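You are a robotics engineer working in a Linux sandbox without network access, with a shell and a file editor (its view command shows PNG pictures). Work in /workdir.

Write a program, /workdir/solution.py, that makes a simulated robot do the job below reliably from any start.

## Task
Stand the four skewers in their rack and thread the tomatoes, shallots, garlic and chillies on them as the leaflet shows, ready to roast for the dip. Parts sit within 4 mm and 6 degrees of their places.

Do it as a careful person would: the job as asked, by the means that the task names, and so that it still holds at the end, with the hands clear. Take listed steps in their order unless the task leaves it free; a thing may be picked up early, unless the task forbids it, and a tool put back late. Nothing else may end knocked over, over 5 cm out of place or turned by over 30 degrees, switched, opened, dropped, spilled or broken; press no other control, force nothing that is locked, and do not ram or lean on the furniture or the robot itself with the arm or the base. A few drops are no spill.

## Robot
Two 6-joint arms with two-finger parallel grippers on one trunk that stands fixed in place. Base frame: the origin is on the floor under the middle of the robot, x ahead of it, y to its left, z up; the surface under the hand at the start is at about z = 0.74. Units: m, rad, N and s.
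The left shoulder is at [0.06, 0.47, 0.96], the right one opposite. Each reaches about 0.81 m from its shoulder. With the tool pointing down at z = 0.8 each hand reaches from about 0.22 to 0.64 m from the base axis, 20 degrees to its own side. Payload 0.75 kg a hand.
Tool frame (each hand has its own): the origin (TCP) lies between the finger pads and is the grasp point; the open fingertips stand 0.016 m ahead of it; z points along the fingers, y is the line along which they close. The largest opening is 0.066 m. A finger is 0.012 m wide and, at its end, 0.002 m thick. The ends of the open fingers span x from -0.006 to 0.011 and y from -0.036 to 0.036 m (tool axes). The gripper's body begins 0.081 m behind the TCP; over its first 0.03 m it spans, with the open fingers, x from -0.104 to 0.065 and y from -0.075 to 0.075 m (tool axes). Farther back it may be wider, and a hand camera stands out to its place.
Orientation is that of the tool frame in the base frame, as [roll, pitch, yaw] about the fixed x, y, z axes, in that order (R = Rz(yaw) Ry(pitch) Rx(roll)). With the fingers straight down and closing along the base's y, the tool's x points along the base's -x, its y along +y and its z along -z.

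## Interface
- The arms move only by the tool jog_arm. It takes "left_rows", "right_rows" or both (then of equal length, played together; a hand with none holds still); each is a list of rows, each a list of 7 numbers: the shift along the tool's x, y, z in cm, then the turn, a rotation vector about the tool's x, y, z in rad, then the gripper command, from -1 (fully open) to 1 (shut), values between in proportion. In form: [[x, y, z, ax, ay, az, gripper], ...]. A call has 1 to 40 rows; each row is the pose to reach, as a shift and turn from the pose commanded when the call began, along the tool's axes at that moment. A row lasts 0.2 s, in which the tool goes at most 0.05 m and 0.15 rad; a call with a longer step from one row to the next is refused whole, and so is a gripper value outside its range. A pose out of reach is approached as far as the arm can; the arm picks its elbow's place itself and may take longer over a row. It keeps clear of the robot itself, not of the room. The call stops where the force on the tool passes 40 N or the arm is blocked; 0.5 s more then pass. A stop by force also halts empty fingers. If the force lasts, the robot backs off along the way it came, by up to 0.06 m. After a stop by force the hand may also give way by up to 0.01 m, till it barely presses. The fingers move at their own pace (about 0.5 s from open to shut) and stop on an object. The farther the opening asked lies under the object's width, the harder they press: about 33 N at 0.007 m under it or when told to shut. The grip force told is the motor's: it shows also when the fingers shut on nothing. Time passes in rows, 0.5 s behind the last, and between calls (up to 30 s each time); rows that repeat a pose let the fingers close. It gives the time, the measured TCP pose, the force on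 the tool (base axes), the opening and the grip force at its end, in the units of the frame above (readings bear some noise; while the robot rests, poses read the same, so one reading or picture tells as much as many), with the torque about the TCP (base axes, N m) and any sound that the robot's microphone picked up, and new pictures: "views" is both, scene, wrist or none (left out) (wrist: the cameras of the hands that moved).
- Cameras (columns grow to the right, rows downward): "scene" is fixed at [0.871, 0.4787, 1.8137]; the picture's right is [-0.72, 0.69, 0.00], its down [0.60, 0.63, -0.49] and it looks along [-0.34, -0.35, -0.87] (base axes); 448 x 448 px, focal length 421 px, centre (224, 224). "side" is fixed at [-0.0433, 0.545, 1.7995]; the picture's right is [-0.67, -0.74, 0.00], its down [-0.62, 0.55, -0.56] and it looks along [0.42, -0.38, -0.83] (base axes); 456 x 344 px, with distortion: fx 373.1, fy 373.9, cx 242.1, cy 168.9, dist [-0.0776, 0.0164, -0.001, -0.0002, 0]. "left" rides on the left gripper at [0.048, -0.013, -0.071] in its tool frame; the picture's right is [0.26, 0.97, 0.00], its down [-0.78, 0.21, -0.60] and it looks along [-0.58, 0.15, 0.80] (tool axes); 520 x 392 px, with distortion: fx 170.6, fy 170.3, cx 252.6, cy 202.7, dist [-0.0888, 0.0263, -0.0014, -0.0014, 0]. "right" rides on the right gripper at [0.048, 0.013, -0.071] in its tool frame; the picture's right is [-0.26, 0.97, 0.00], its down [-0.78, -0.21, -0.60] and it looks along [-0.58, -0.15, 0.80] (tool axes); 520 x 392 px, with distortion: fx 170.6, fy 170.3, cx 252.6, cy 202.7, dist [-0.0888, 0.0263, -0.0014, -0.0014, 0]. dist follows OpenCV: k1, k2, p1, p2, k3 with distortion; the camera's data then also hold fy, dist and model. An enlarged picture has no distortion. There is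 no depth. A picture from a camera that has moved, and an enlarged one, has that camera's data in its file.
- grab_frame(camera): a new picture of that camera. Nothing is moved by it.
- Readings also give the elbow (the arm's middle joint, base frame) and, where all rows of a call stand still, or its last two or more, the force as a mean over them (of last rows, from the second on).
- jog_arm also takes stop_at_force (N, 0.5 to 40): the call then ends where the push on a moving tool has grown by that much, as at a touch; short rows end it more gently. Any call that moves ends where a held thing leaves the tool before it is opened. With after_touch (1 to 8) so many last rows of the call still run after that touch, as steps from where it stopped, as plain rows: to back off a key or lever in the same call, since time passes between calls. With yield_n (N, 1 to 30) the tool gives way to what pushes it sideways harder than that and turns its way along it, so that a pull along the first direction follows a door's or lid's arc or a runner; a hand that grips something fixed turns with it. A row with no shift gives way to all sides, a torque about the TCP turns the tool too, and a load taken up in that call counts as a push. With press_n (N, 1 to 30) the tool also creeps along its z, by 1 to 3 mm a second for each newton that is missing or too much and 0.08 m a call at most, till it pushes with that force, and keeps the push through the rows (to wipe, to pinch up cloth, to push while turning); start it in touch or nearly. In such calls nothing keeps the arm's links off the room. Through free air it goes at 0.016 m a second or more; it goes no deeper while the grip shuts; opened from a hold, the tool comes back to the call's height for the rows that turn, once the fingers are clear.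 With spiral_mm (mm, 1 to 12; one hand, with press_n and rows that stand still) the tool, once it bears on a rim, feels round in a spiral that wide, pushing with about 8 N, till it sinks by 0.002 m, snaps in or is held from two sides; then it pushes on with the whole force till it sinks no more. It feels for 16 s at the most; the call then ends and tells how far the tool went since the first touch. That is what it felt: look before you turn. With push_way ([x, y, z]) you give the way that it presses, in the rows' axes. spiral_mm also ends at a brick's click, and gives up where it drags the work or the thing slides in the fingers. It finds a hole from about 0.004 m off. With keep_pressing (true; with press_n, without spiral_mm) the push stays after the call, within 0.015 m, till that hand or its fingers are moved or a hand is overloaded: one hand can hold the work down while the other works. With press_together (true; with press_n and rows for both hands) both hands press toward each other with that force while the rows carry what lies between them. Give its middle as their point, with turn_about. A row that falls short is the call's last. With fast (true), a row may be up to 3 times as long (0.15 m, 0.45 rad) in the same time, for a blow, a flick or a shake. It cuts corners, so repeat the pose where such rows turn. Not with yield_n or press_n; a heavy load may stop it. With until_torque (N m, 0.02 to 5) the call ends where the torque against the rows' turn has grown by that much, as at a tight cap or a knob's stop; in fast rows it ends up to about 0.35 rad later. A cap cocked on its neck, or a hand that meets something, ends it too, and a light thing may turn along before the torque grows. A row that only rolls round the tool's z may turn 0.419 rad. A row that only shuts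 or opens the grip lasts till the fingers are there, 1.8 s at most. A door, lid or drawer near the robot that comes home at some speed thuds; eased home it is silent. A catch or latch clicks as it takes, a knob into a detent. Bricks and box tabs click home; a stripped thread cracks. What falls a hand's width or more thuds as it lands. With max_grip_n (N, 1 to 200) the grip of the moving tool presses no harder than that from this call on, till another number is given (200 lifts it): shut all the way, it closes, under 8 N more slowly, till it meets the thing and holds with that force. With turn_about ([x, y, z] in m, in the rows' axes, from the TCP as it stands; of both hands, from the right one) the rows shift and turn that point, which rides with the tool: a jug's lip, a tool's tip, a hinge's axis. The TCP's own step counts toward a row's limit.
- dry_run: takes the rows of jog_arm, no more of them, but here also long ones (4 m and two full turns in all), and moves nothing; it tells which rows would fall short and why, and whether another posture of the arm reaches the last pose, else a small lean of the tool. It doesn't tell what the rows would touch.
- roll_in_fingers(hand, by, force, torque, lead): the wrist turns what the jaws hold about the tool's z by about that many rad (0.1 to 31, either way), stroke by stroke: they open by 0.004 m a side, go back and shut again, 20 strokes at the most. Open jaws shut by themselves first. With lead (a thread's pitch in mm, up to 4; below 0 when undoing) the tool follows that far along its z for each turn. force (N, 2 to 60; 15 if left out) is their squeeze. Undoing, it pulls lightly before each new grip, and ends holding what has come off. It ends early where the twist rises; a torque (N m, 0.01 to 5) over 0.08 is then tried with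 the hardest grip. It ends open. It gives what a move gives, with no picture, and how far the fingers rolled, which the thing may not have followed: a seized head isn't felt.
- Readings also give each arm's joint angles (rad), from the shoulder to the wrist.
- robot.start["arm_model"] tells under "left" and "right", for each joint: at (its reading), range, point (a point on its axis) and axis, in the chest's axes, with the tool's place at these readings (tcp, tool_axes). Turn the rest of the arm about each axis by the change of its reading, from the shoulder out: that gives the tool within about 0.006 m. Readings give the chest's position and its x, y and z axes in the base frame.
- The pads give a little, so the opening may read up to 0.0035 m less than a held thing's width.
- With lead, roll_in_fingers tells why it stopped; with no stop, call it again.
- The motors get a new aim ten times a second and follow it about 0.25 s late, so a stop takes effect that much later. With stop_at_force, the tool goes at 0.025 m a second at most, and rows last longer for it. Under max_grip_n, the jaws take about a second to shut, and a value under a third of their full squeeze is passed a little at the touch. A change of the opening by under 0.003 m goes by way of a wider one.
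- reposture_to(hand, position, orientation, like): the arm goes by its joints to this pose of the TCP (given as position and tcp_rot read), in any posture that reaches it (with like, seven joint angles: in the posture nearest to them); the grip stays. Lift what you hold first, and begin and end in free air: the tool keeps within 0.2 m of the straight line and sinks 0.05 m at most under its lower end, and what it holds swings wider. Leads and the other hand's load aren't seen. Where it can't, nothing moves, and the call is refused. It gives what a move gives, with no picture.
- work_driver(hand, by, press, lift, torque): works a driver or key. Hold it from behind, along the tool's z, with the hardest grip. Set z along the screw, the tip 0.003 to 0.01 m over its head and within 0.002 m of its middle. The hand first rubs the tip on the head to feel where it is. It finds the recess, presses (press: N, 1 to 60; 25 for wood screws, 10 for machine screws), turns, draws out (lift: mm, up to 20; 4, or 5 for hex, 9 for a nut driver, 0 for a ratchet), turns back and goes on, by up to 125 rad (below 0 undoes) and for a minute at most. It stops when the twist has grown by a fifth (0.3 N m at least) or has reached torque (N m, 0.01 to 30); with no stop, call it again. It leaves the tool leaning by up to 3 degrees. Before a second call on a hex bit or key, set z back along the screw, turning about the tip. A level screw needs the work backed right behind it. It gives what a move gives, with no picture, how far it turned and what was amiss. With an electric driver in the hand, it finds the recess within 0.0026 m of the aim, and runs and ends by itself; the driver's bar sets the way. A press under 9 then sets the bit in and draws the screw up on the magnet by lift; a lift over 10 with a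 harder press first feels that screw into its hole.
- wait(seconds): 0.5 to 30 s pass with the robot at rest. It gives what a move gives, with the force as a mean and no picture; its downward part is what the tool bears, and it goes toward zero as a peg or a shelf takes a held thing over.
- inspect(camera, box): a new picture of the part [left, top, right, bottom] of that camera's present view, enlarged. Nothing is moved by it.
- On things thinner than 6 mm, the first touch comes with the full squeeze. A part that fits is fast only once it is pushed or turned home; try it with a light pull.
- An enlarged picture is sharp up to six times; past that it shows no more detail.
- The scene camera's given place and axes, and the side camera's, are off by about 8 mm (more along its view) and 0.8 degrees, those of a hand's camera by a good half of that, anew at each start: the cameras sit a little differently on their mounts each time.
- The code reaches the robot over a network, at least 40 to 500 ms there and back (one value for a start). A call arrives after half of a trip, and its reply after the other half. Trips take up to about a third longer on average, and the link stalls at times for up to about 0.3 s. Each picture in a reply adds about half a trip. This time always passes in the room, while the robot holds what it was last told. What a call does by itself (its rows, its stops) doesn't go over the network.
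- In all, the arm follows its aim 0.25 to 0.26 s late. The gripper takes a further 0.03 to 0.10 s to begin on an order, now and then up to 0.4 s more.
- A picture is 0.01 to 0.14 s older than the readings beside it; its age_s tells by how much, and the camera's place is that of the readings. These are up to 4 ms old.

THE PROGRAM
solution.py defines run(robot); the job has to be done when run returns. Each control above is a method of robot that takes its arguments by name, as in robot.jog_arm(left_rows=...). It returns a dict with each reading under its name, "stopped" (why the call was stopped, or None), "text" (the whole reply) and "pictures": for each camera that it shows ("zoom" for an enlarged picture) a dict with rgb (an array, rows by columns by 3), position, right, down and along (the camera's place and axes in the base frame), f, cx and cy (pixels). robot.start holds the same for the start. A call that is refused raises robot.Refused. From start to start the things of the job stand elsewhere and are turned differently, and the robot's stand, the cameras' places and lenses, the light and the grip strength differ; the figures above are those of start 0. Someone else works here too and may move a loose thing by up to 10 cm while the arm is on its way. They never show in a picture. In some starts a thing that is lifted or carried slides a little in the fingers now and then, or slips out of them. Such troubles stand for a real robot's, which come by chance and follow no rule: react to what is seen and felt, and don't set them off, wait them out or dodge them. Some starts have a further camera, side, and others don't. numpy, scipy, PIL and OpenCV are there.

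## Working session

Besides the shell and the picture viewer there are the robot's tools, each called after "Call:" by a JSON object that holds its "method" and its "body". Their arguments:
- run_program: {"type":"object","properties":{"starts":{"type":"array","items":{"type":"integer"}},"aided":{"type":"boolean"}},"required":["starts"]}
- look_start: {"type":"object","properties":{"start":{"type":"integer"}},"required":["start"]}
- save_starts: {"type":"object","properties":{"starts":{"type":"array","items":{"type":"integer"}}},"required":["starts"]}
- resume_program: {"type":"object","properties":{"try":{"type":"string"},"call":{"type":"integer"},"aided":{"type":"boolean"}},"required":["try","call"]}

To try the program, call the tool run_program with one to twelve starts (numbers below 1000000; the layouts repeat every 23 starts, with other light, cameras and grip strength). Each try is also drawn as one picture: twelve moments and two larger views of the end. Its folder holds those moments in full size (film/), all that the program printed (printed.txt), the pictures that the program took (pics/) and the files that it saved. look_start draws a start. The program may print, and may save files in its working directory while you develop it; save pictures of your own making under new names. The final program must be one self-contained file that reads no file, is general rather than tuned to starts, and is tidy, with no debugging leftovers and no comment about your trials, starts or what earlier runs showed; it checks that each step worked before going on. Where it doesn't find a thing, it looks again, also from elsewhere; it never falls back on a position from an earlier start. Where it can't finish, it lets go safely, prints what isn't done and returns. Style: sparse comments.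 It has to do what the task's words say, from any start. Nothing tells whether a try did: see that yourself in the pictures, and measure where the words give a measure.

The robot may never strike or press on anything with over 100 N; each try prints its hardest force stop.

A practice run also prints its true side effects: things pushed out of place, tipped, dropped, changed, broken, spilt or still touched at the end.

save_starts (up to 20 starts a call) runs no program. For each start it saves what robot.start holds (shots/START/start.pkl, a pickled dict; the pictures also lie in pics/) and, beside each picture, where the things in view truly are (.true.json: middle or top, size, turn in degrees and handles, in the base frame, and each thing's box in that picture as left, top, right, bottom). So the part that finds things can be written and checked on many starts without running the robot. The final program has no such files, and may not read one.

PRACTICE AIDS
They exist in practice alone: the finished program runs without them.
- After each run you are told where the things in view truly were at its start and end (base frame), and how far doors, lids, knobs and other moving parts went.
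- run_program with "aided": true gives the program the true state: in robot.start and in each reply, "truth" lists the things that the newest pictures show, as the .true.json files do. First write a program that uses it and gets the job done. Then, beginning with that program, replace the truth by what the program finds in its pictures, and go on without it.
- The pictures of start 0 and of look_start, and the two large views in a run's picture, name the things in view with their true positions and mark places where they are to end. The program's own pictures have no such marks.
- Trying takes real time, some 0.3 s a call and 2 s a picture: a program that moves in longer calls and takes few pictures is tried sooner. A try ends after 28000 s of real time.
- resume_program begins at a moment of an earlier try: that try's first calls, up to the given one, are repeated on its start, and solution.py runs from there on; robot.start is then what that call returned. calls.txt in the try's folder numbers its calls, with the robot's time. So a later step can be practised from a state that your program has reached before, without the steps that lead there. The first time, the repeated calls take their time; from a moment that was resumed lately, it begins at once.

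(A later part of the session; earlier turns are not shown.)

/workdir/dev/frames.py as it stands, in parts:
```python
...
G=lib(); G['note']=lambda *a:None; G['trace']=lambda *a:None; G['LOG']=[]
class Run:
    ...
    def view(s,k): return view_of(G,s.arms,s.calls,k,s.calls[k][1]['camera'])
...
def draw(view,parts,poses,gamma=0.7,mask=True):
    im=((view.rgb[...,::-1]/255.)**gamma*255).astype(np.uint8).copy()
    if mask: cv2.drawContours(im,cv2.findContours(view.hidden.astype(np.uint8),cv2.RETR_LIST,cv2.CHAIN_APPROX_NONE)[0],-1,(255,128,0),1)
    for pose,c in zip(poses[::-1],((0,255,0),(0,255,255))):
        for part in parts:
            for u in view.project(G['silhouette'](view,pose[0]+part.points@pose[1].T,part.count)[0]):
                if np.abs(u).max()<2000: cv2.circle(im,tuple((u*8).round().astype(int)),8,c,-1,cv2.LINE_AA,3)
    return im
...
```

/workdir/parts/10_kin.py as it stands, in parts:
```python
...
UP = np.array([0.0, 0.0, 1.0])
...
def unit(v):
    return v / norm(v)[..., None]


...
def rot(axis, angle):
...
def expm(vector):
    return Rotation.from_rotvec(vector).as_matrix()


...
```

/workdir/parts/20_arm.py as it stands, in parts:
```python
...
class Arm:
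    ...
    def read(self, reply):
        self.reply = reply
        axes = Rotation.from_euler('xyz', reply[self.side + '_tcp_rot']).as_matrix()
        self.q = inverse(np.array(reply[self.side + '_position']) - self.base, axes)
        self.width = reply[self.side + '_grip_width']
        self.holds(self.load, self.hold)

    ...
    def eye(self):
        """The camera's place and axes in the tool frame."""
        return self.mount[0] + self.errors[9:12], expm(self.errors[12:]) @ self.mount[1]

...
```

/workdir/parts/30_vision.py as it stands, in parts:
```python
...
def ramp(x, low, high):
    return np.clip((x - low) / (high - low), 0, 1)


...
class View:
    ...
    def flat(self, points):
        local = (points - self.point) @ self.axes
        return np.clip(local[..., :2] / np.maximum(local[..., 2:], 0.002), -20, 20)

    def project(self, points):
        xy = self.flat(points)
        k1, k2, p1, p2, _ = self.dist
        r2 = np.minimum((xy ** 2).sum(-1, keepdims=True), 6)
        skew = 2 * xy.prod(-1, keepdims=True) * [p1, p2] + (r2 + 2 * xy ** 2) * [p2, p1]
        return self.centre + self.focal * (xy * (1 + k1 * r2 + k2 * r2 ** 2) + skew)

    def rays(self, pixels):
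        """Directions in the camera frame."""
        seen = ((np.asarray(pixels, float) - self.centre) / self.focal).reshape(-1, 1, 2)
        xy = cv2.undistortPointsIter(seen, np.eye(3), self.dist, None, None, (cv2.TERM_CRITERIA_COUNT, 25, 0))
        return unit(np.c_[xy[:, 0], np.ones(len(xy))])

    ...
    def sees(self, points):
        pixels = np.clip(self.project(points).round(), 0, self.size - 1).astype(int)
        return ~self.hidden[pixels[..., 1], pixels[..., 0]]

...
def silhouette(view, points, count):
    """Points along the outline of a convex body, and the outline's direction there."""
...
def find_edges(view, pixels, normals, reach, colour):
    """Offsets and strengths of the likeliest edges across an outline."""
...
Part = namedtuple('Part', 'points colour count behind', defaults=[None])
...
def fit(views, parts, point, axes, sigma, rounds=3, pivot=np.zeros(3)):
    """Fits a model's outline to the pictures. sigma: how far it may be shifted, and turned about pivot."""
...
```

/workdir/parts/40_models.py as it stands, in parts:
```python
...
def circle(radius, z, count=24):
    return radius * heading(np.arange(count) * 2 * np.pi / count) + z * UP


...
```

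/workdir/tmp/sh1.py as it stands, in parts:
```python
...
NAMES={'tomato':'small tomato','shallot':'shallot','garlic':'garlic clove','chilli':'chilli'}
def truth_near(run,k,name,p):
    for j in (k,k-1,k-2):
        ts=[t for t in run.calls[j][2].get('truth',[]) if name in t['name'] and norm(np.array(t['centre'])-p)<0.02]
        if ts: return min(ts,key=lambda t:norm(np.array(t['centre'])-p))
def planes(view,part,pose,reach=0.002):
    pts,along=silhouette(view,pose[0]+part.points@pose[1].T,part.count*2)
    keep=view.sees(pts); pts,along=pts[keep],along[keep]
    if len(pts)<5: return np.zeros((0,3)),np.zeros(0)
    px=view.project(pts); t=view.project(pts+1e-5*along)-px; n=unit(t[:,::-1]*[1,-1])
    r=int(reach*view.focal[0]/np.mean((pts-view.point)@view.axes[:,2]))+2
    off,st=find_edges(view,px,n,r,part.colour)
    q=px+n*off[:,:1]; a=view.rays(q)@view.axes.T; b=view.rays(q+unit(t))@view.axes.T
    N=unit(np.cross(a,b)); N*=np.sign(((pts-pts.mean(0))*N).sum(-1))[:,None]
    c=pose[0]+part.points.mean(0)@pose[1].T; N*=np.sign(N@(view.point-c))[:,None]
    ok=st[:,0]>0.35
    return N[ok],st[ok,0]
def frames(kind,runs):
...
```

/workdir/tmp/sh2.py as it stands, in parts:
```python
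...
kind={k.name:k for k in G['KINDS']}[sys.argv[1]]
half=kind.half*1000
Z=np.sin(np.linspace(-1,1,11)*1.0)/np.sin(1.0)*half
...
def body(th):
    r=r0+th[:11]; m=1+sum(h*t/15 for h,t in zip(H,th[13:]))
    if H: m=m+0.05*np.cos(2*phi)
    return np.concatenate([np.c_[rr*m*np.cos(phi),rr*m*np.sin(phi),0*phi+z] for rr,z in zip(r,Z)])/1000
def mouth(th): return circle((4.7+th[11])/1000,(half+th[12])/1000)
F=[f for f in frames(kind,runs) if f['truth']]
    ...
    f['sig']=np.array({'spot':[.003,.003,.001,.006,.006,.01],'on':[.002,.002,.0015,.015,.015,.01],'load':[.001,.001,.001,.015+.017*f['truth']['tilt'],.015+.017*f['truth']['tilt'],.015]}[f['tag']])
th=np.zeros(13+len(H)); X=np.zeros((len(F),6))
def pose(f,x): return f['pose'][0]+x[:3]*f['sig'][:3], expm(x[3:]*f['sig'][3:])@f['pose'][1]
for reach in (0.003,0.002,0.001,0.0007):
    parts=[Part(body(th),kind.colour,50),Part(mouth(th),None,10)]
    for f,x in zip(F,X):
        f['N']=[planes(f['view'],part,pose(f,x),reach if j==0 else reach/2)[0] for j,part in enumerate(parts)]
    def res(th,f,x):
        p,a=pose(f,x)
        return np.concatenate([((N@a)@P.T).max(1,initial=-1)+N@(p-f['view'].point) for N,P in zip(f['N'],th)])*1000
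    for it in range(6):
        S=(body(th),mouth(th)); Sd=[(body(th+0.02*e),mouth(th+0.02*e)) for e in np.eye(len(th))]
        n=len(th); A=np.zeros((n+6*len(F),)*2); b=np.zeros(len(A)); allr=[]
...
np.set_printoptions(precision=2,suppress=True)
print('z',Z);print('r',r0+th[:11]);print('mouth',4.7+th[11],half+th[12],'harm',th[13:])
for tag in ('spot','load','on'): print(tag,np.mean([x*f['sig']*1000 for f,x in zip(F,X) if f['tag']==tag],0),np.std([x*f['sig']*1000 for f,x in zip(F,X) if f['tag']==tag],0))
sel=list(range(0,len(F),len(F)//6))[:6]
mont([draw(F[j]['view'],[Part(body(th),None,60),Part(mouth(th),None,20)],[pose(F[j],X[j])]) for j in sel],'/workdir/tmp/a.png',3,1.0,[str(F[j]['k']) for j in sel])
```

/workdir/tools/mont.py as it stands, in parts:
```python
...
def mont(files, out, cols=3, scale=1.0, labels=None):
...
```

View /workdir/tmp/a.png

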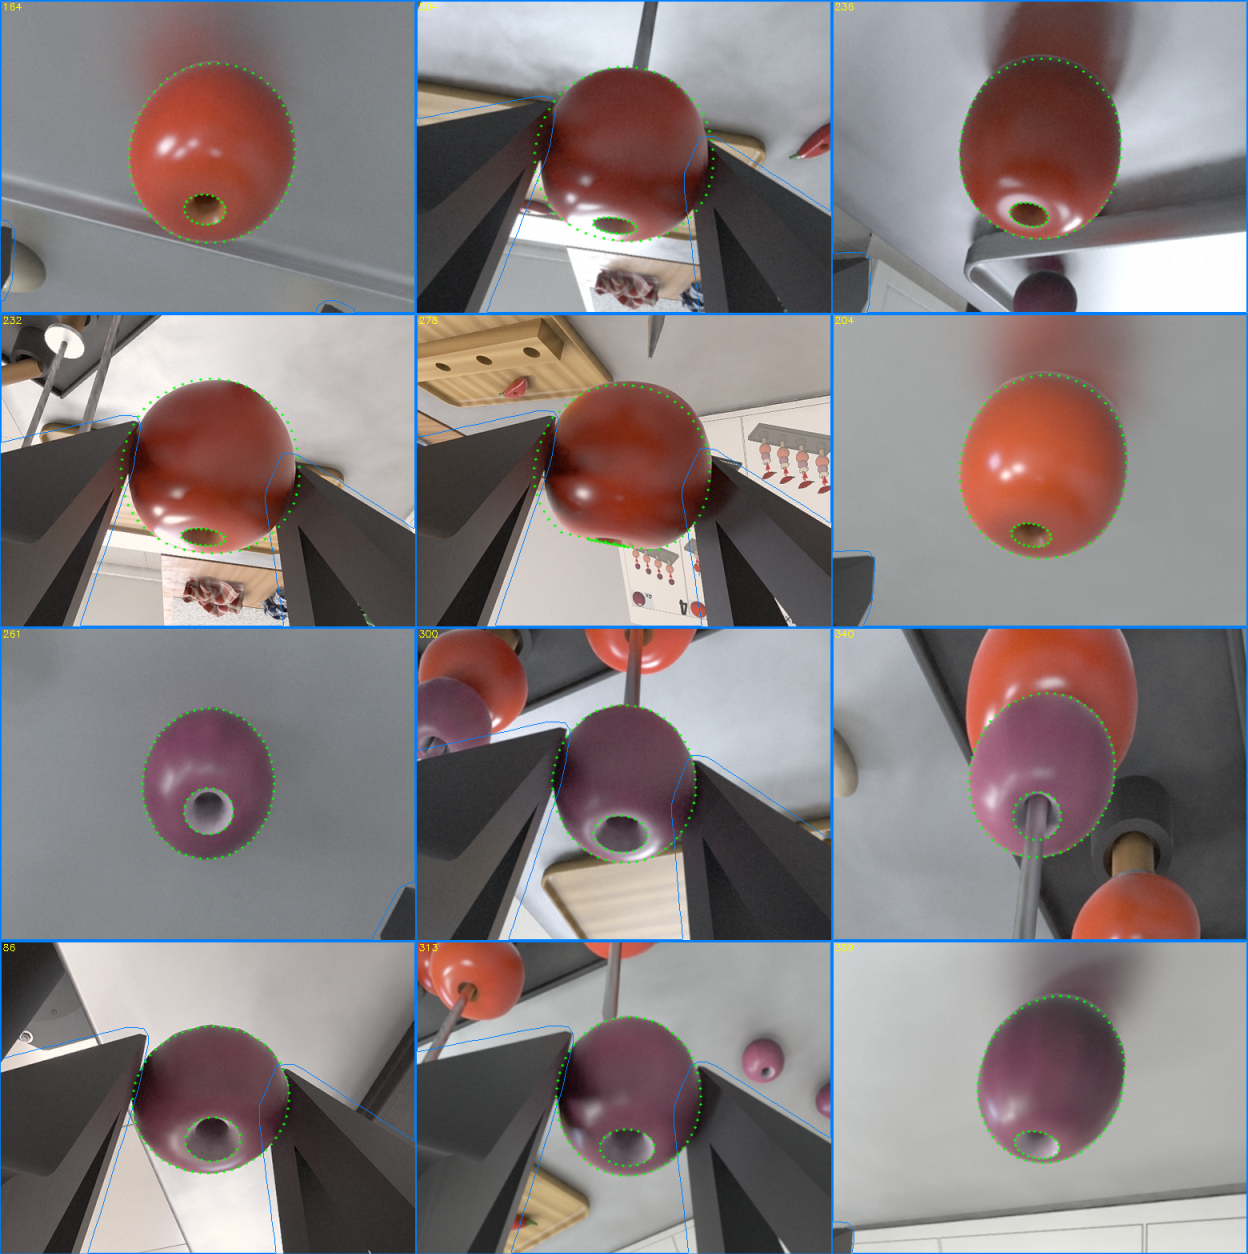

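```bash
cd /workdir && python - <<'E'
s=open('tmp/sh2.py').read()
s=s.replace("th=np.zeros(13+len(H))","th=np.zeros(13+len(H)+3)").replace("zip(H,th[13:])","zip(H,th[13:-3])")
s=s.replace("def pose(f,x)","""def squash(f,P,th):
    if f['tag']!='load': return P
    y=f['view'].tool[1][:,1]@f['pose'][1]; B=np.c_[np.cross(y,UP),y,UP]
    return P+(P@B*th[-3:]/20)@B.T
def pose(f,x)""")
s=s.replace("""    parts=[Part(body(th),kind.colour,50),Part(mouth(th),None,10)]
    for f,x in zip(F,X):
""","""    for f,x in zip(F,X):
        parts=[Part(squash(f,body(th),th),kind.colour,50),Part(squash(f,mouth(th),th),None,10)]
""")
s=s.replace("((N@a)@P.T).max(1,initial=-1)","((N@a)@squash(f,P,th[2]).T).max(1,initial=-1)").replace("zip(f['N'],th)]","zip(f['N'],th[:2])]")
s=s.replace("S=(body(th),mouth(th)); Sd=[(body(th+0.02*e),mouth(th+0.02*e))","S=(body(th),mouth(th),th.copy()); Sd=[(body(th+0.02*e),mouth(th+0.02*e),th+0.02*e)")
s=s.replace("[Part(body(th),None,60),Part(mouth(th),None,20)]","[Part(squash(F[j],body(th),th),None,60),Part(squash(F[j],mouth(th),th),None,20)]")
s=s.replace("r=r0+th[:11];","r=r0+(th[:11]+th[10::-1])/2*SYM+th[:11]*(1-SYM);").replace("half=kind.half*1000","half=kind.half*1000; SYM=int(sys.argv[2])").replace("print('r',r0+th[:11])","print('r',r0+(th[:11]+th[10::-1])/2*SYM+th[:11]*(1-SYM)); print('w',np.mean([f['view'].width for f in F if f['tag']=='load'])*1000)")
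open('tmp/sh2.py','w').write(s)
E
(python tmp/sh2.py tomato 1 | tail -9; python tmp/sh2.py tomato 0 | tail -9) > tmp/o1.txt & (python tmp/sh2.py shallot 1 | tail -9;  python tmp/sh2.py shallot 0 | tail -9) > tmp/o2.txt; wait; cat tmp/o1.txt tmp/o2.txt
```

```text
0.001 0.08546457179342548 0.8297444731553258
0.0007 0.07519412598480137 0.866087477531456
z [-16.5  -14.07 -11.07  -7.64  -3.9    0.     3.9    7.64  11.07  14.07  16.5 ]
r [ 9.11 13.54 16.57 18.54 19.74 20.   19.74 18.54 16.57 13.54  9.11]
w 36.17
mouth 4.78482095105032 16.057055277027743 harm [ 0.1  -1.4   0.74]
spot [ 0.26  0.18  0.4  -1.26  0.14  0.09] [0.64 1.07 0.62 0.76 0.75 0.48]
load [-0.05 -0.14 -0.12 -0.78 -0.91  0.24] [0.39 0.29 0.15 6.15 6.27 0.35]
on [ 0.16 -0.01 -0.52  1.09  2.26  0.11] [0.17 0.28 0.44 5.44 3.73 0.6 ]
0.001 0.08602968667746277 0.8324308919920205
0.0007 0.07242703385572889 0.8707932692307693
z [-16.5  -14.07 -11.07  -7.64  -3.9    0.     3.9    7.64  11.07  14.07  16.5 ]
r [ 8.71 13.35 16.28 18.11 19.49 19.9  19.76 18.7  16.82 14.1  10.2 ]
w 36.17
mouth 4.755623425004936 16.563408359805162 harm [ 0.44 -1.2   0.33]
spot [ 0.22  0.26  0.2  -1.32  0.15 -0.02] [0.61 1.1  0.57 1.11 0.95 0.39]
load [-0.07 -0.16 -0.31  0.54 -0.28  0.26] [0.41 0.29 0.17 6.86 6.26 0.39]
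on [ 0.    0.12 -0.45  0.65  2.13  0.14] [0.11 0.22 0.4  5.06 3.51 0.57]
0.001 0.07817638303427368 0.8091993185689949
0.0007 0.06505575633769176 0.8571428571428571
z [-13.5  -11.51  -9.06  -6.25  -3.19   0.     3.19   6.25   9.06  11.51  13.5 ]
r [ 6.41  9.45 11.71 13.39 14.41 14.69 14.41 13.39 11.71  9.45  6.41]
w 27.73478260869565
mouth 4.836974534182163 13.280313597471102 harm [-0.08  0.04 -0.01 -0.   -0.01  0.03 -0.16 -0.36  0.45]
spot [ 0.27  0.    0.2  -0.41  0.21 -0.03] [0.4  0.63 0.53 0.62 0.42 0.55]
load [ 0.08  0.13  0.01  6.39 -3.08  0.06] [ 0.24  0.34  0.18 15.22 14.77  0.41]
on [ 0.03 -0.09 -0.4   1.1   0.83 -0.21] [0.07 0.05 0.25 2.79 4.2  0.63]
0.001 0.07086715900964796 0.810611643330877
0.0007 0.06170778413599684 0.8511243215301112
z [-13.5  -11.51  -9.06  -6.25  -3.19   0.     3.19   6.25   9.06  11.51  13.5 ]
r [ 6.33  9.19 11.41 12.91 14.13 14.52 14.47 13.66 12.24 10.28  7.77]
w 27.73478260869565
mouth 4.800789115136656 14.096889582020017 harm [-0.04  0.03 -0.01 -0.02 -0.01  0.01 -0.07 -0.33 -0.12]
spot [-0.03  0.43  0.05 -0.27  0.11 -0.06] [0.21 0.66 0.49 0.65 0.51 0.42]
load [-0.01  0.14 -0.28 -2.25 -3.81  0.2 ] [ 0.29  0.42  0.18 39.06 21.8   0.43]
on [-0.08  0.19 -0.3   0.28  0.89  0.11] [0.18 0.07 0.16 1.49 4.25 0.48]
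```

```bash
cd /workdir && cat > tmp/t17.py <<'E'
import sys; sys.path.insert(0,'/workdir/tmp')
from sh1 import *
np.set_printoptions(precision=1,suppress=True,linewidth=200)
for d in sys.argv[1:]:
    run=Run(d); print(d,[a.errors*1000 for a in run.arms.values()])
    rows=[]
    for t in run.traces:
        tag=t[1].split()
        if len(tag)<2 or t[2].score<0.55 or tag[1] in('chilli',): continue
        v=run.view(t[0]); pose=t[2][:2]
        if tag[0]=='load': pose=G['carry'](v.tool,pose)
        p=pose[0]+(0.081*pose[1][:,2] if tag[1]=='skewer' else 0)
        tr=truth_near(run,t[0],NAMES.get(tag[1],tag[1]),p)
        if tr and tr['name']!='skewer rack': rows.append((v.arm.side,tag[0],tag[1],t[0],p,(p-tr['centre'])*1000,G['joint_loads'](v.q)[1:3]))
    for side in ('left','right'):
      for tag in ('spot','load','on'):
        R=[r for r in rows if r[0]==side and r[1]==tag]
        for lo,hi in ((0,0.85),(0.85,2)):
            E=np.array([r[5] for r in R if lo<r[4][2]<hi])
            if len(E): print(side,tag,lo,len(E),E.mean(0),E.std(0))
E
python tmp/t17.py 013_start0 013_start14 013_start3
```

```text
013_start0 [array([ 10. ,  -5.1,   0.1, -28.2,   6.1, -23.4,   0.5,   0.5,  -3. ,   0.1,   2. ,   3.3,   3.6,  -2.3,   2.3]), array([ 1.5, -0.5, -9.9, -7.3, 17.4, 15.7, -0.5, -0.5, -3.5,  0.9, -3.4, -2.7, -0.4, -1.1,  0.9])]
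left spot 0 18 [ 0.2 -0.7  0.4] [0.4 0.7 0.5]
left load 0 9 [ 0.1 -1.2  0.1] [0.8 1.4 0.8]
left load 0.85 16 [ 0.3 -0.1  0.4] [0.7 0.6 0.6]
left on 0 8 [0.3 0.  1.6] [0.4 0.6 0.7]
left on 0.85 2 [0.1 0.  1.7] [0.3 1.  0. ]
right spot 0 4 [ 1.4 -0.5  0.1] [0.7 0.6 0.1]
right load 0.85 6 [ 1.2 -0.2  1.4] [1.9 0.5 0.7]
013_start14 [array([ 20. ,  -0.5,   0.8, -37.9, -11.3, -50.3,   1.6,   1.1,   0.2,  -2.8,  -1.6,   4.5,   1.7,  -0.6,  -6.6]), array([ 17.7,   7.2, -11. , -28. , -46.9,  11.7,  -1.6,  -1. ,   0.7,   3.3,   1.1,  -0.4,  -0.7,  -0.7,   5.5])]
left spot 0 14 [5.3 2.6 0.5] [2.  2.1 0.7]
left load 0 2 [4.  2.7 0.7] [1.8 0.5 0.3]
left load 0.85 6 [7.7 2.7 0.3] [0.8 0.8 0.5]
left on 0 4 [7.3 2.5 2. ] [0.6 0.6 0.2]
right spot 0 5 [11.   2.7  0.1] [2.  0.3 0.1]
right load 0.85 4 [11.3  2.7  0.9] [2.5 0.9 0.2]
013_start3 [array([  2.7,  -0.2,  -7.8, -19.3, -31.4,   2.9,   0.1,  -0.5,  -3.1,   0.4,  -2.1,   4.2,  -0.4,   2.4,   0.8]), array([  0.8,   0.1,   0.2, -20.2, -16.9,  -5.4,  -0.1,   0.5,  -0.6,   0.2,   5.3,  -3.2,   6.1,  -6.5,   2.8])]
left spot 0 5 [ 8.5 -2.   0.2] [0.7 0.3 0.5]
left load 0 3 [ 7.6 -1.7 -0.7] [0.8 0.7 0.2]
left on 0 1 [ 6.9 -1.2  0.3] [0. 0. 0.]
right spot 0 4 [ 5.9 -2.8 -0.3] [0.3 0.5 0.2]
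right load 0.85 4 [ 6.8 -2.7 -0.3] [0.6 0.3 0.7]
```

```bash
cd /workdir && python dev/frames.py 013_start0 98 104 107 114 121 175 222 152 154
```

```text
(no output)
```

View /workdir/tmp/a.png

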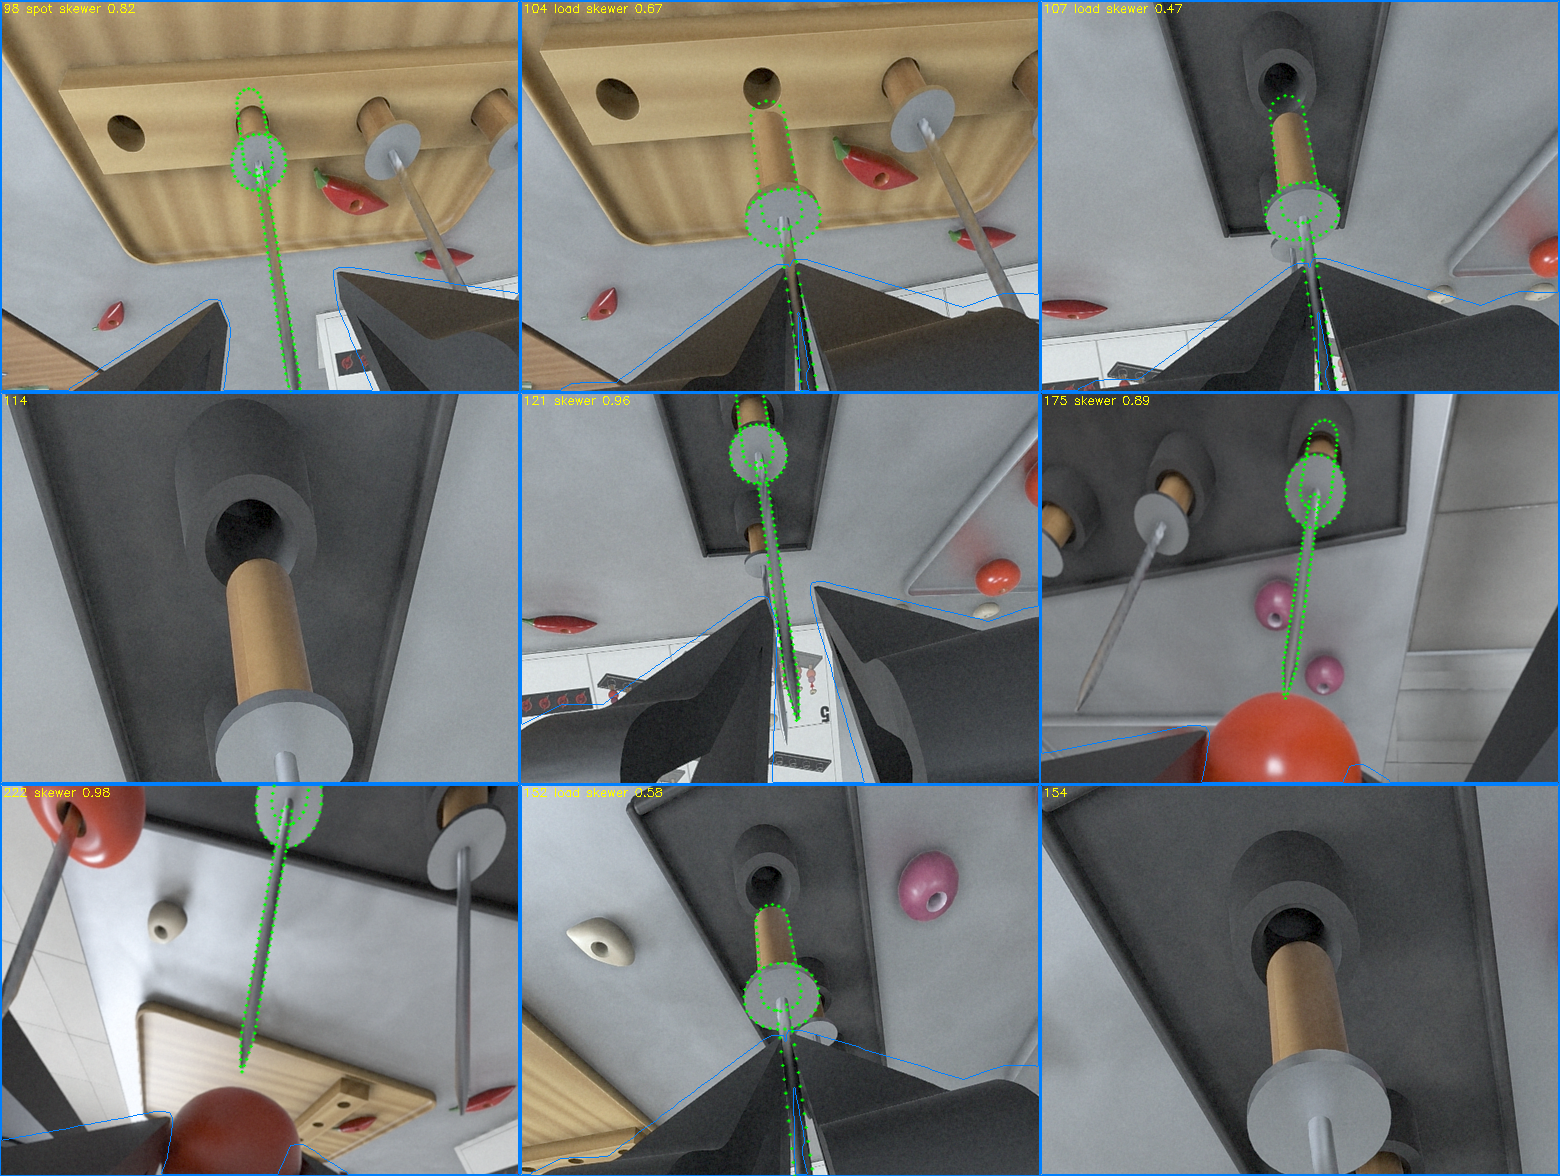

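```bash
cd /workdir && cat > tmp/sh3.py <<'E'
import sys; sys.path.insert(0,'/workdir/tmp')
from sh1 import *
runs=[Run(d) for d in ('013_start0','013_start3','013_start14')]
cyl=G['cylinder']; SK=G['SKEWER']
names='hr hend gr gtop gthick sr taper tip tipr'.split()
th0=np.array([6.2,2,12,50.5,2.5,2,12,162,0.3])
def shapes(th):
    hr,he,gr,gt,gk,sr,tp,tip,tr=(th0+th)/1000
    return [cyl(hr,he,gt-gk),cyl(gr,gt-gk,gt),circle(gr,gt),np.r_[cyl(sr,gt+0.004,tip-tp),circle(tr,tip)]]
F=[]
for run in runs:
    for t in run.traces:
        if t[1].endswith('skewer') and t[2].score>0.45 and t[2].count>55:
            v=run.view(t[0]); pose=t[2][:2]; tag=t[1].split()[0]
            if tag=='load':
                prev=[u for u in run.traces if u[1]=='load skewer' and t[0]-4<=u[0]<=t[0]][0]
                pose=G['carry'](v.tool,prev[2][:2])
            else:
                pose=(pose[0]+0.05*(pose[1][:,2]-UP),np.eye(3)); pose[0][2]=0.748 if tag=='skewer' else 0.745
                if run.calls[t[0]][1]['_by'][2]=='thread' and t[2].count<95: continue
            tr=truth_near(run,t[0],'skewer',pose[0]+0.081*pose[1][:,2])
            if tr is None or (tag!='load' and tr['tilt']>0): continue
            F.append(dict(view=v,pose=pose,tag=tag,k=t[0],truth=tr,sig=np.array({'spot':[.002,.002,.0007,.004,.004,1e-4],'skewer':[.002,.002,.0007,.004,.004,1e-4],'load':[.002,.001,.002,.04,.04,1e-4]}[tag])))
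print(len(F),[f['tag'][:2] for f in F].count('lo'))
th=np.zeros(len(th0)); X=np.zeros((len(F),6))
def pose(f,x):
    a=expm(x[3:]*f['sig'][3:])@f['pose'][1]; return f['pose'][0]+x[:3]*f['sig'][:3]+0.06*(f['pose'][1]-a)[:,2], a
def planes2(view,P,colour,count,pose,reach,keepf):
    pts,along=silhouette(view,pose[0]+P@pose[1].T,count); keep=view.sees(pts)&keepf((pts-pose[0])@pose[1],pts); pts,along=pts[keep],along[keep]
    if len(pts)<3: return np.zeros((0,3))
    px=view.project(pts); t=view.project(pts+1e-5*along)-px; n=unit(t[:,::-1]*[1,-1])
    r=int(reach*view.focal[0]/np.mean((pts-view.point)@view.axes[:,2]))+2
    off,st=find_edges(view,px,n,r,colour); st=st/(1+(off/r)**2); b=st.argmax(1); off=off[np.arange(len(b)),b]; st=st.max(1)
    q=px+n*off[:,None]; a=view.rays(q)@view.axes.T; b=view.rays(q+unit(t))@view.axes.T
    N=unit(np.cross(a,b)); c=pose[0]+P.mean(0)@pose[1].T; N*=np.sign(((pts-c)*N).sum(-1))[:,None]
    return N[st>0.3]
for reach in (0.003,0.002,0.0012,0.0007,0.0005):
    S=shapes(th)
    for f,x in zip(F,X):
        v=f['view']; po=pose(f,x); cover=cv2.convexHull(v.flat(po[0]+S[1]@po[1].T).astype(np.float32))
        free=lambda pts:np.array([cv2.pointPolygonTest(cover,p,True)<-0.005 for p in v.flat(pts).tolist()])
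        f['N']=[planes2(v,S[0],G['is_brown'],50,po,reach,lambda l,p:free(p)&((l[:,2]>0.03)|(f['tag']=='load'))),planes2(v,S[1],None,30,po,reach/2,lambda l,p:l[:,2]>0),
                planes2(v,S[2],None,20,po,reach/3,lambda l,p:l[:,2]>0)[:0],planes2(v,S[3],None,150,po,reach/2,lambda l,p:l[:,2]>0.058)]
    def res(S,f,x):
        p,a=pose(f,x)
        return np.concatenate([((N@a)@P.T).max(1,initial=-1)+N@(p-f['view'].point) for N,P in zip(f['N'],S)])*1000
    for it in range(5):
        S=shapes(th); Sd=[shapes(th+0.02*e) for e in np.eye(len(th))]
        n=len(th); A=np.zeros((n+6*len(F),)*2); b=np.zeros(len(A)); allr=[]
        for j,(f,x) in enumerate(zip(F,X)):
            r=res(S,f,x); J=np.array([(res(s,f,x)-r)/0.02 for s in Sd]+[(res(S,f,x+0.01*e)-r)/0.01 for e in np.eye(6)]).T
            w=1/(1+(r/(reach*300))**2)**2/0.3**2; idx=np.r_[np.arange(n),n+6*j+np.arange(6)]
            A[np.ix_(idx,idx)]+=(J.T*w)@J; b[idx]-=(J.T*w)@r; allr.append(r)
        pr=np.r_[np.full(n,1/2.0**2),np.ones(6*len(F))]; A+=np.diag(pr); b-=pr*np.r_[th,X.ravel()]
        st=np.linalg.solve(A,b); th+=st[:n]; X+=st[n:].reshape(-1,6)
    r=np.concatenate(allr); print(reach,np.median(np.abs(r)),(np.abs(r)<0.3).mean(),dict(zip(names,(th0+th).round(2).tolist())))
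print([(f['k'],f['truth']['tilt'],round(float(np.degrees(np.arccos(pose(f,x)[1][2,2]))),1)) for f,x in zip(F,X) if f['tag']=='load'])
sel=[j for j,f in enumerate(F) if f['k'] in (104,107,175,222,152,199)][:6]
mont([draw(F[j]['view'],[Part(P,None,40) for P in shapes(th)],[pose(F[j],X[j])]) for j in sel],'/workdir/tmp/a.png',3,1.0,[str(F[j]['k']) for j in sel])
E
python tmp/sh3.py
```

```text
47 18
0.003 0.08141888138846372 0.8872371283538796 {'hr': 6.58, 'hend': 3.07, 'gr': 12.08, 'gtop': 51.37, 'gthick': 0.46, 'sr': 1.82, 'taper': 10.0, 'tip': 162.01, 'tipr': 0.09}
0.002 0.07810669912086297 0.8372633083244015 {'hr': 6.79, 'hend': 2.65, 'gr': 12.19, 'gtop': 50.6, 'gthick': 0.24, 'sr': 1.92, 'taper': 10.15, 'tip': 162.87, 'tipr': 0.87}
0.0012 0.061038981798180535 0.9063305115936695 {'hr': 6.87, 'hend': 2.62, 'gr': 12.21, 'gtop': 50.2, 'gthick': 0.29, 'sr': 1.94, 'taper': 13.44, 'tip': 163.19, 'tipr': 0.43}
0.0007 0.060666983116493836 0.8999629492404594 {'hr': 6.92, 'hend': 2.28, 'gr': 12.24, 'gtop': 49.83, 'gthick': 0.35, 'sr': 1.98, 'taper': 13.11, 'tip': 163.25, 'tipr': 0.26}
0.0005 0.06259269289186215 0.8797977906759034 {'hr': 6.91, 'hend': 2.3, 'gr': 12.24, 'gtop': 49.73, 'gthick': 0.39, 'sr': 1.99, 'taper': 11.82, 'tip': 163.17, 'tipr': 0.46}
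[(83, 0, 1.0), (86, 1, 0.7), (104, 1, 0.3), (107, 4, 1.6), (129, 1, 0.2), (132, 3, 1.2), (149, 1, 0.3), (152, 4, 1.6), (120, 1, 1.9), (149, 1, 1.2), (178, 1, 1.1), (181, 1, 0.5), (201, 1, 0.8), (204, 4, 1.8), (99, 1, 1.0), (119, 1, 0.6), (141, 1, 1.0), (167, 1, 0.2)]
```

View /workdir/tmp/a.png

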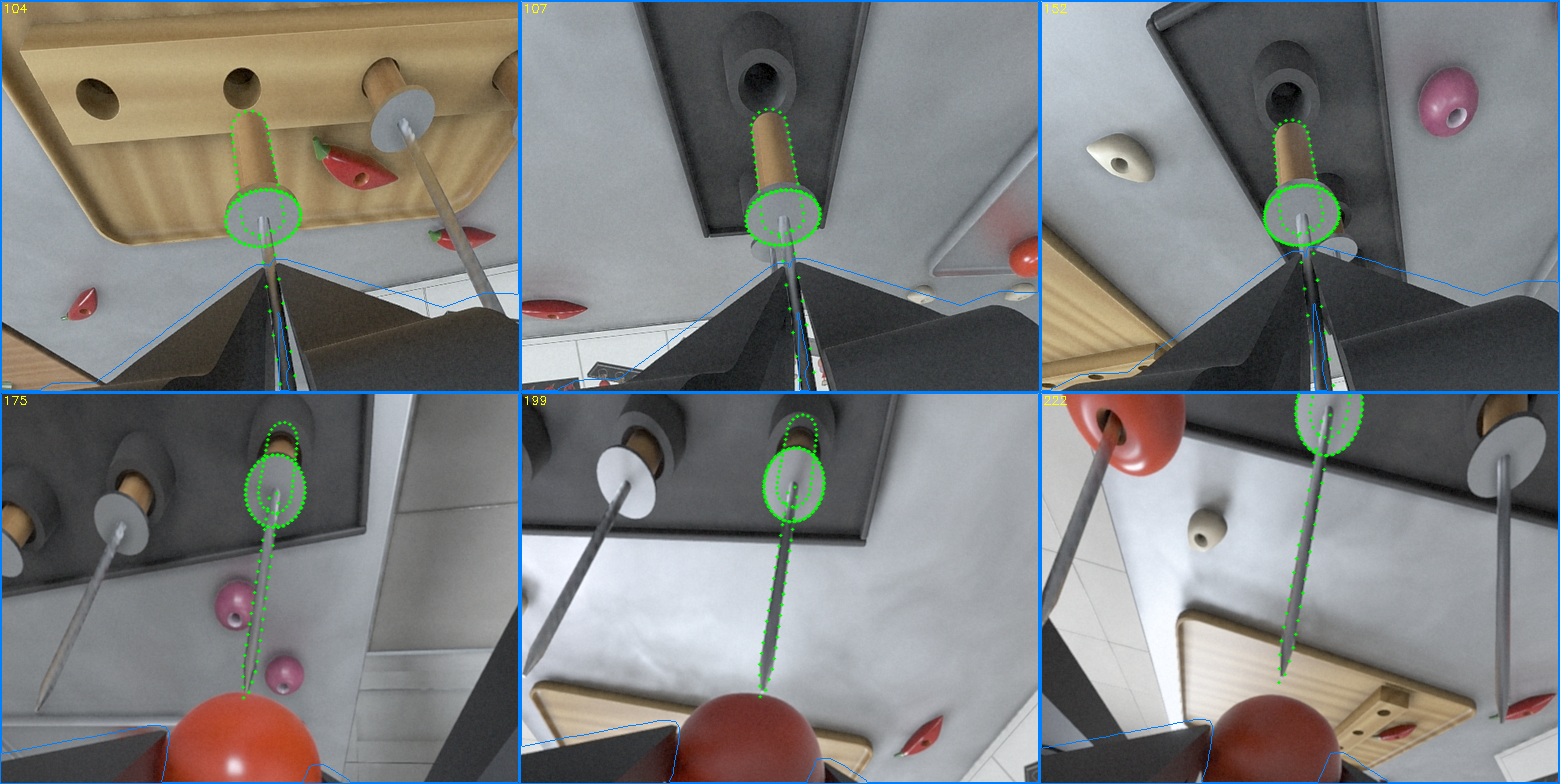

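```bash
cd /workdir && python - <<'E'
s=open('tmp/sh3.py').read()
s=s.replace("            F.append(dict(","""            if tag=='load':
                if tr['tilt']<=1: pose=(pose[0]+0.06*(pose[1][:,2]-UP),np.eye(3))
                pose[0][2]=tr['centre'][2]-0.081
            F.append(dict(""").replace("'load':[.002,.001,.002,.04,.04,1e-4]","'load':[.002,.001,.0007]+[.008 if tr['tilt']<=1 else .05]*2+[1e-4]")
s=s.replace("planes2(v,S[1],None,30,po,reach/2,lambda l,p:l[:,2]>0),","np.zeros((0,3)),").replace("po,reach/3,lambda l,p:l[:,2]>0)[:0]","po,reach/2,lambda l,p:l[:,2]>0)").replace("S[2],None,20","S[2],G['is_grey'],40")
s=s.replace("pr=np.r_[np.full(n,1/2.0**2)","pr=np.r_[1/np.array([1,3,1,.3,.01,.3,3,.2,.3])**2")
s=s.replace("th0=np.array([6.2,2,12,50.5,2.5,2,12,162,0.3])","th0=np.array([6.5,3,12,50.3,2.5,2,11,162,0.2])")
open('tmp/sh3.py','w').write(s)
E
python tmp/sh3.py; python - <<'E'
import sys; sys.path.insert(0,'/workdir/dev')
from frames import *
r=Run('013_start0')
mont([cv2.resize(draw(r.view(k),[],[],mask=False)[y:y+196,x:x+260],None,fx=2,fy=2,interpolation=cv2.INTER_CUBIC) for k,x,y in ((114,130,100),(447,130,40),(455,130,196))],'/workdir/tmp/b.png',3,1.0,['','',''])
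cv2.imwrite('/workdir/tmp/a.png',np.r_[cv2.imread('/workdir/tmp/a.png'),cv2.imread('/workdir/tmp/b.png')])
E
```

```text
47 18
0.003 0.07963853336293361 0.9033951697584879 {'hr': 6.81, 'hend': 3.11, 'gr': 12.19, 'gtop': 50.73, 'gthick': 2.5, 'sr': 1.82, 'taper': 9.44, 'tip': 161.92, 'tipr': 0.03}
0.002 0.07266947780722177 0.9141829393627955 {'hr': 6.93, 'hend': 2.65, 'gr': 12.22, 'gtop': 50.53, 'gthick': 2.5, 'sr': 1.91, 'taper': 9.37, 'tip': 161.98, 'tipr': 0.06}
0.0012 0.06015131254591194 0.9202973720608575 {'hr': 6.96, 'hend': 2.57, 'gr': 12.24, 'gtop': 50.37, 'gthick': 2.5, 'sr': 1.94, 'taper': 9.77, 'tip': 162.02, 'tipr': 0.1}
0.0007 0.05789148456708136 0.9133830932129838 {'hr': 6.99, 'hend': 2.57, 'gr': 12.25, 'gtop': 50.28, 'gthick': 2.5, 'sr': 1.97, 'taper': 10.19, 'tip': 161.98, 'tipr': 0.14}
0.0005 0.056501630372870364 0.9143559143559143 {'hr': 6.99, 'hend': 2.54, 'gr': 12.26, 'gtop': 50.27, 'gthick': 2.5, 'sr': 1.98, 'taper': 10.61, 'tip': 161.99, 'tipr': 0.18}
[(83, 0, 0.1), (86, 1, 0.3), (104, 1, 0.3), (107, 4, 1.7), (129, 1, 0.3), (132, 3, 2.1), (149, 1, 0.4), (152, 4, 2.3), (120, 1, 0.6), (149, 1, 0.2), (178, 1, 0.3), (181, 1, 0.1), (201, 1, 0.5), (204, 4, 1.9), (99, 1, 0.4), (119, 1, 0.2), (141, 1, 0.2), (167, 1, 0.3)]
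```

View /workdir/tmp/a.png

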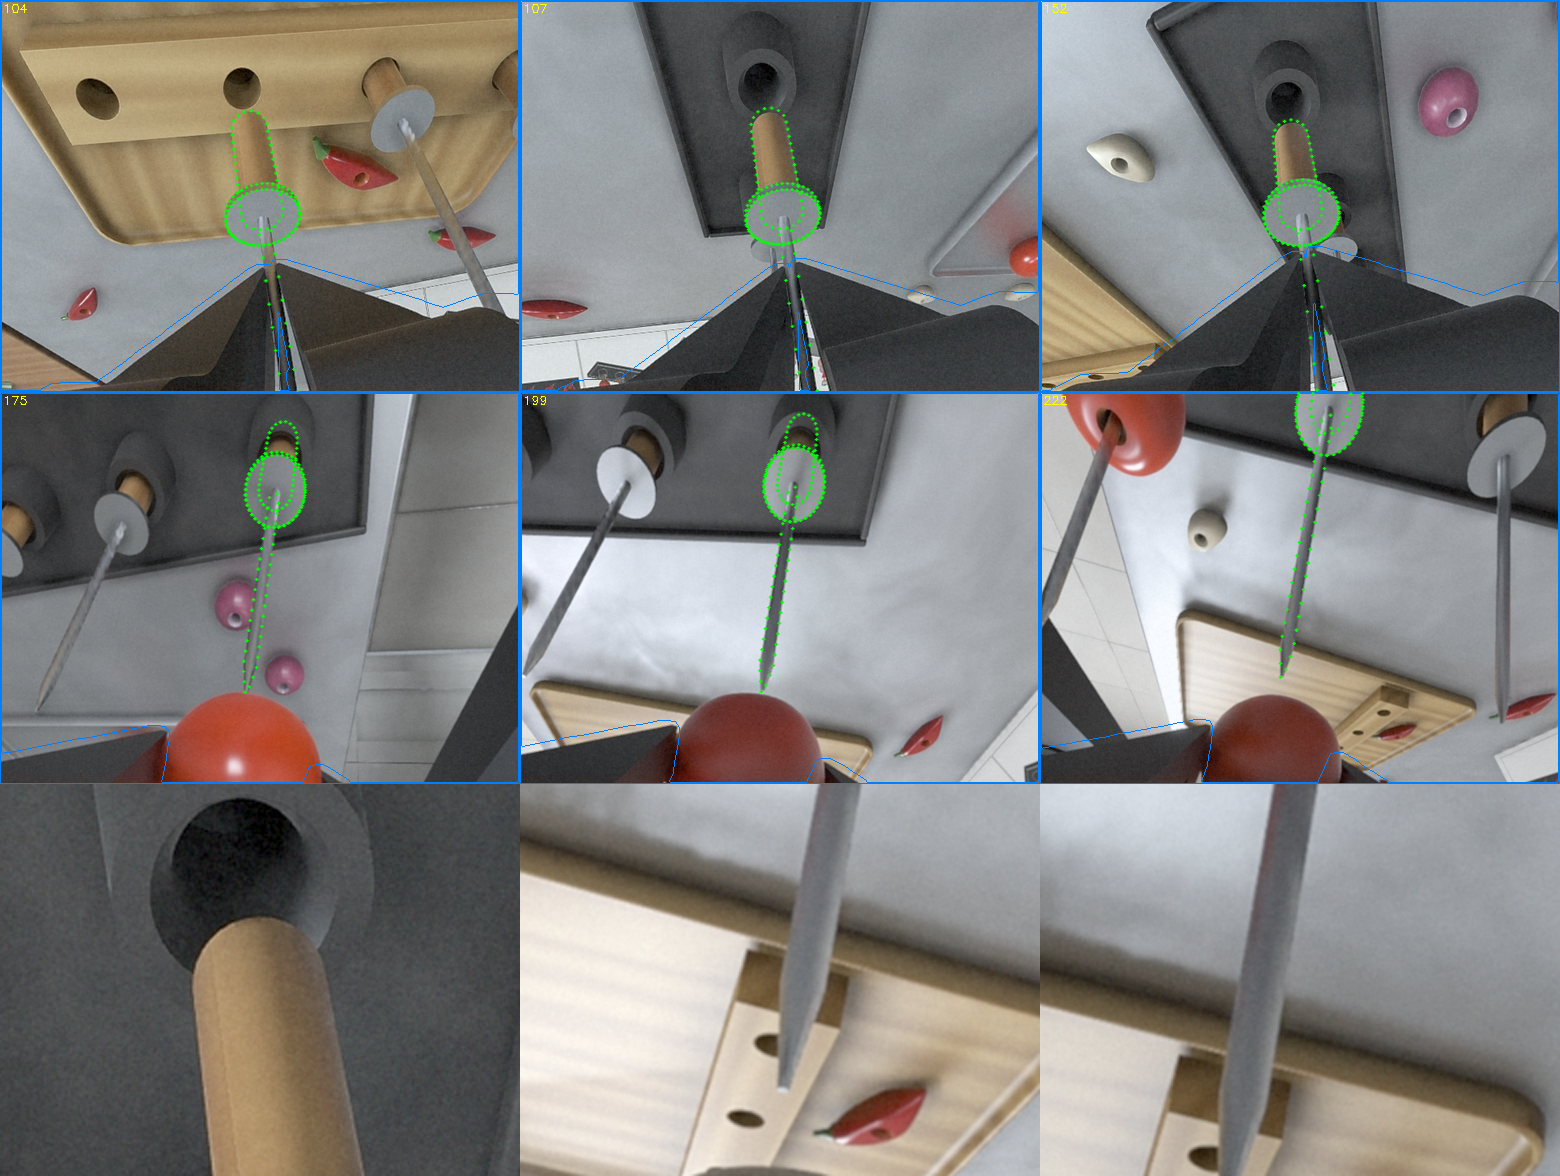

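```bash
cd /workdir
cat > tmp/sh4.py <<'E'
import sys; sys.path.insert(0,'/workdir/tmp')
from sh1 import *
runs=[Run(d) for d in ('013_start0','013_start14')]
kind=G['CHILLI']; ramp=G['ramp']
def is_green(a,b,light): return ramp(a,-0.08,-0.2)
F=[f for f in frames(kind,runs)]
F=[f for f in F if f['k'] not in (539,541,547)]
print(len(F))
ring=circle(1,0,16)[:,[2,0,1]]
def disc(x,y,z,r,a,s=1): return (ring*[1,r,r*s])@rot(2,a).T+[x,y,z]
th0=np.array([-22,2.5,0,6, -29,4,0,3, -40,8,0,2, -0.4,1.0])
def shapes(th):
    t=th0+th; a,b,c=disc(*t[:4],-0.2,t[13]),disc(*t[4:8],t[12]),disc(*t[8:12],t[12])
    return [np.r_[a,b]/1000,np.r_[b,c]/1000]
th=np.zeros(len(th0))
for f in F:
    v=f['view']; r=fit([v],kind.parts,*f['pose'],[.0005]*3+[.02]*3,2); f['pose']=r[:2]
    a,b=G['chroma'](v.smooth,v.arm.white); f['m']=(is_green(a,b,None)>0.5)&~v.hidden
    c=v.project(f['pose'][0]+f['pose'][1]@[-0.031,0.005,0]); sc=v.focal[0]/((f['pose'][0]-v.point)@v.axes[:,2])
    yy,xx=np.mgrid[:392,:520]; f['m']&=np.hypot(xx-c[0],yy-c[1])<0.025*sc
    m=cv2.morphologyEx(f['m'].astype(np.uint8),cv2.MORPH_OPEN,np.ones((3,3))); f['n']=m.sum()
    f['sd']=(cv2.distanceTransform(1-m,cv2.DIST_L2,5)-cv2.distanceTransform(m,cv2.DIST_L2,5))/sc*1000
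F=[f for f in F if f['n']>400]; print(len(F))
def res(th):
    S=shapes(th); out=[]
    for f in F:
        v=f['view']; p,a=f['pose']; hulls=[cv2.convexHull(v.flat(p+P@a.T).astype(np.float32)) for P in S+[kind.points[kind.points[:,0]>-0.018]]]
        for j,P in enumerate(S):
            pts=silhouette(v,p+P@a.T,30)[0]; px=v.project(pts).astype(np.float32)
            w=np.array([min(np.clip(-cv2.pointPolygonTest(hulls[i],q,True)/0.005,0,1) for i in (1-j,2)) for q in v.flat(pts).tolist()])*v.sees(pts)
            from scipy.ndimage import map_coordinates as mc
            out.append(w*mc(f['sd'],px[:,::-1].T,order=1,mode='nearest'))
    return np.r_[np.concatenate(out),th*np.r_[[0.5]*12,3,3]]
r=least_squares(res,th,loss='soft_l1',f_scale=0.4,diff_step=None,x_scale=1,jac=lambda t:np.array([(res(t+0.03*e)-res(t-0.03*e))/0.06 for e in np.eye(len(t))]).T,max_nfev=15)
th=r.x; print((th0+th).round(2),np.abs(r.fun[r.fun!=0]).mean())
sel=F[::max(len(F)//6,1)][:6]
mont([draw(f['view'],[Part(P,None,30) for P in shapes(th)]+kind.parts,[f['pose']]) for f in sel],'/workdir/tmp/a.png',3,1.0,[str(f['k']) for f in sel])
E
python tmp/sh4.py
```

```text
25
10
[-26.49   4.29  -0.32   3.81 -28.6    3.5    0.11   3.54 -35.23   8.88   0.37   1.54   0.01   1.19] 0.37608868807433987
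```

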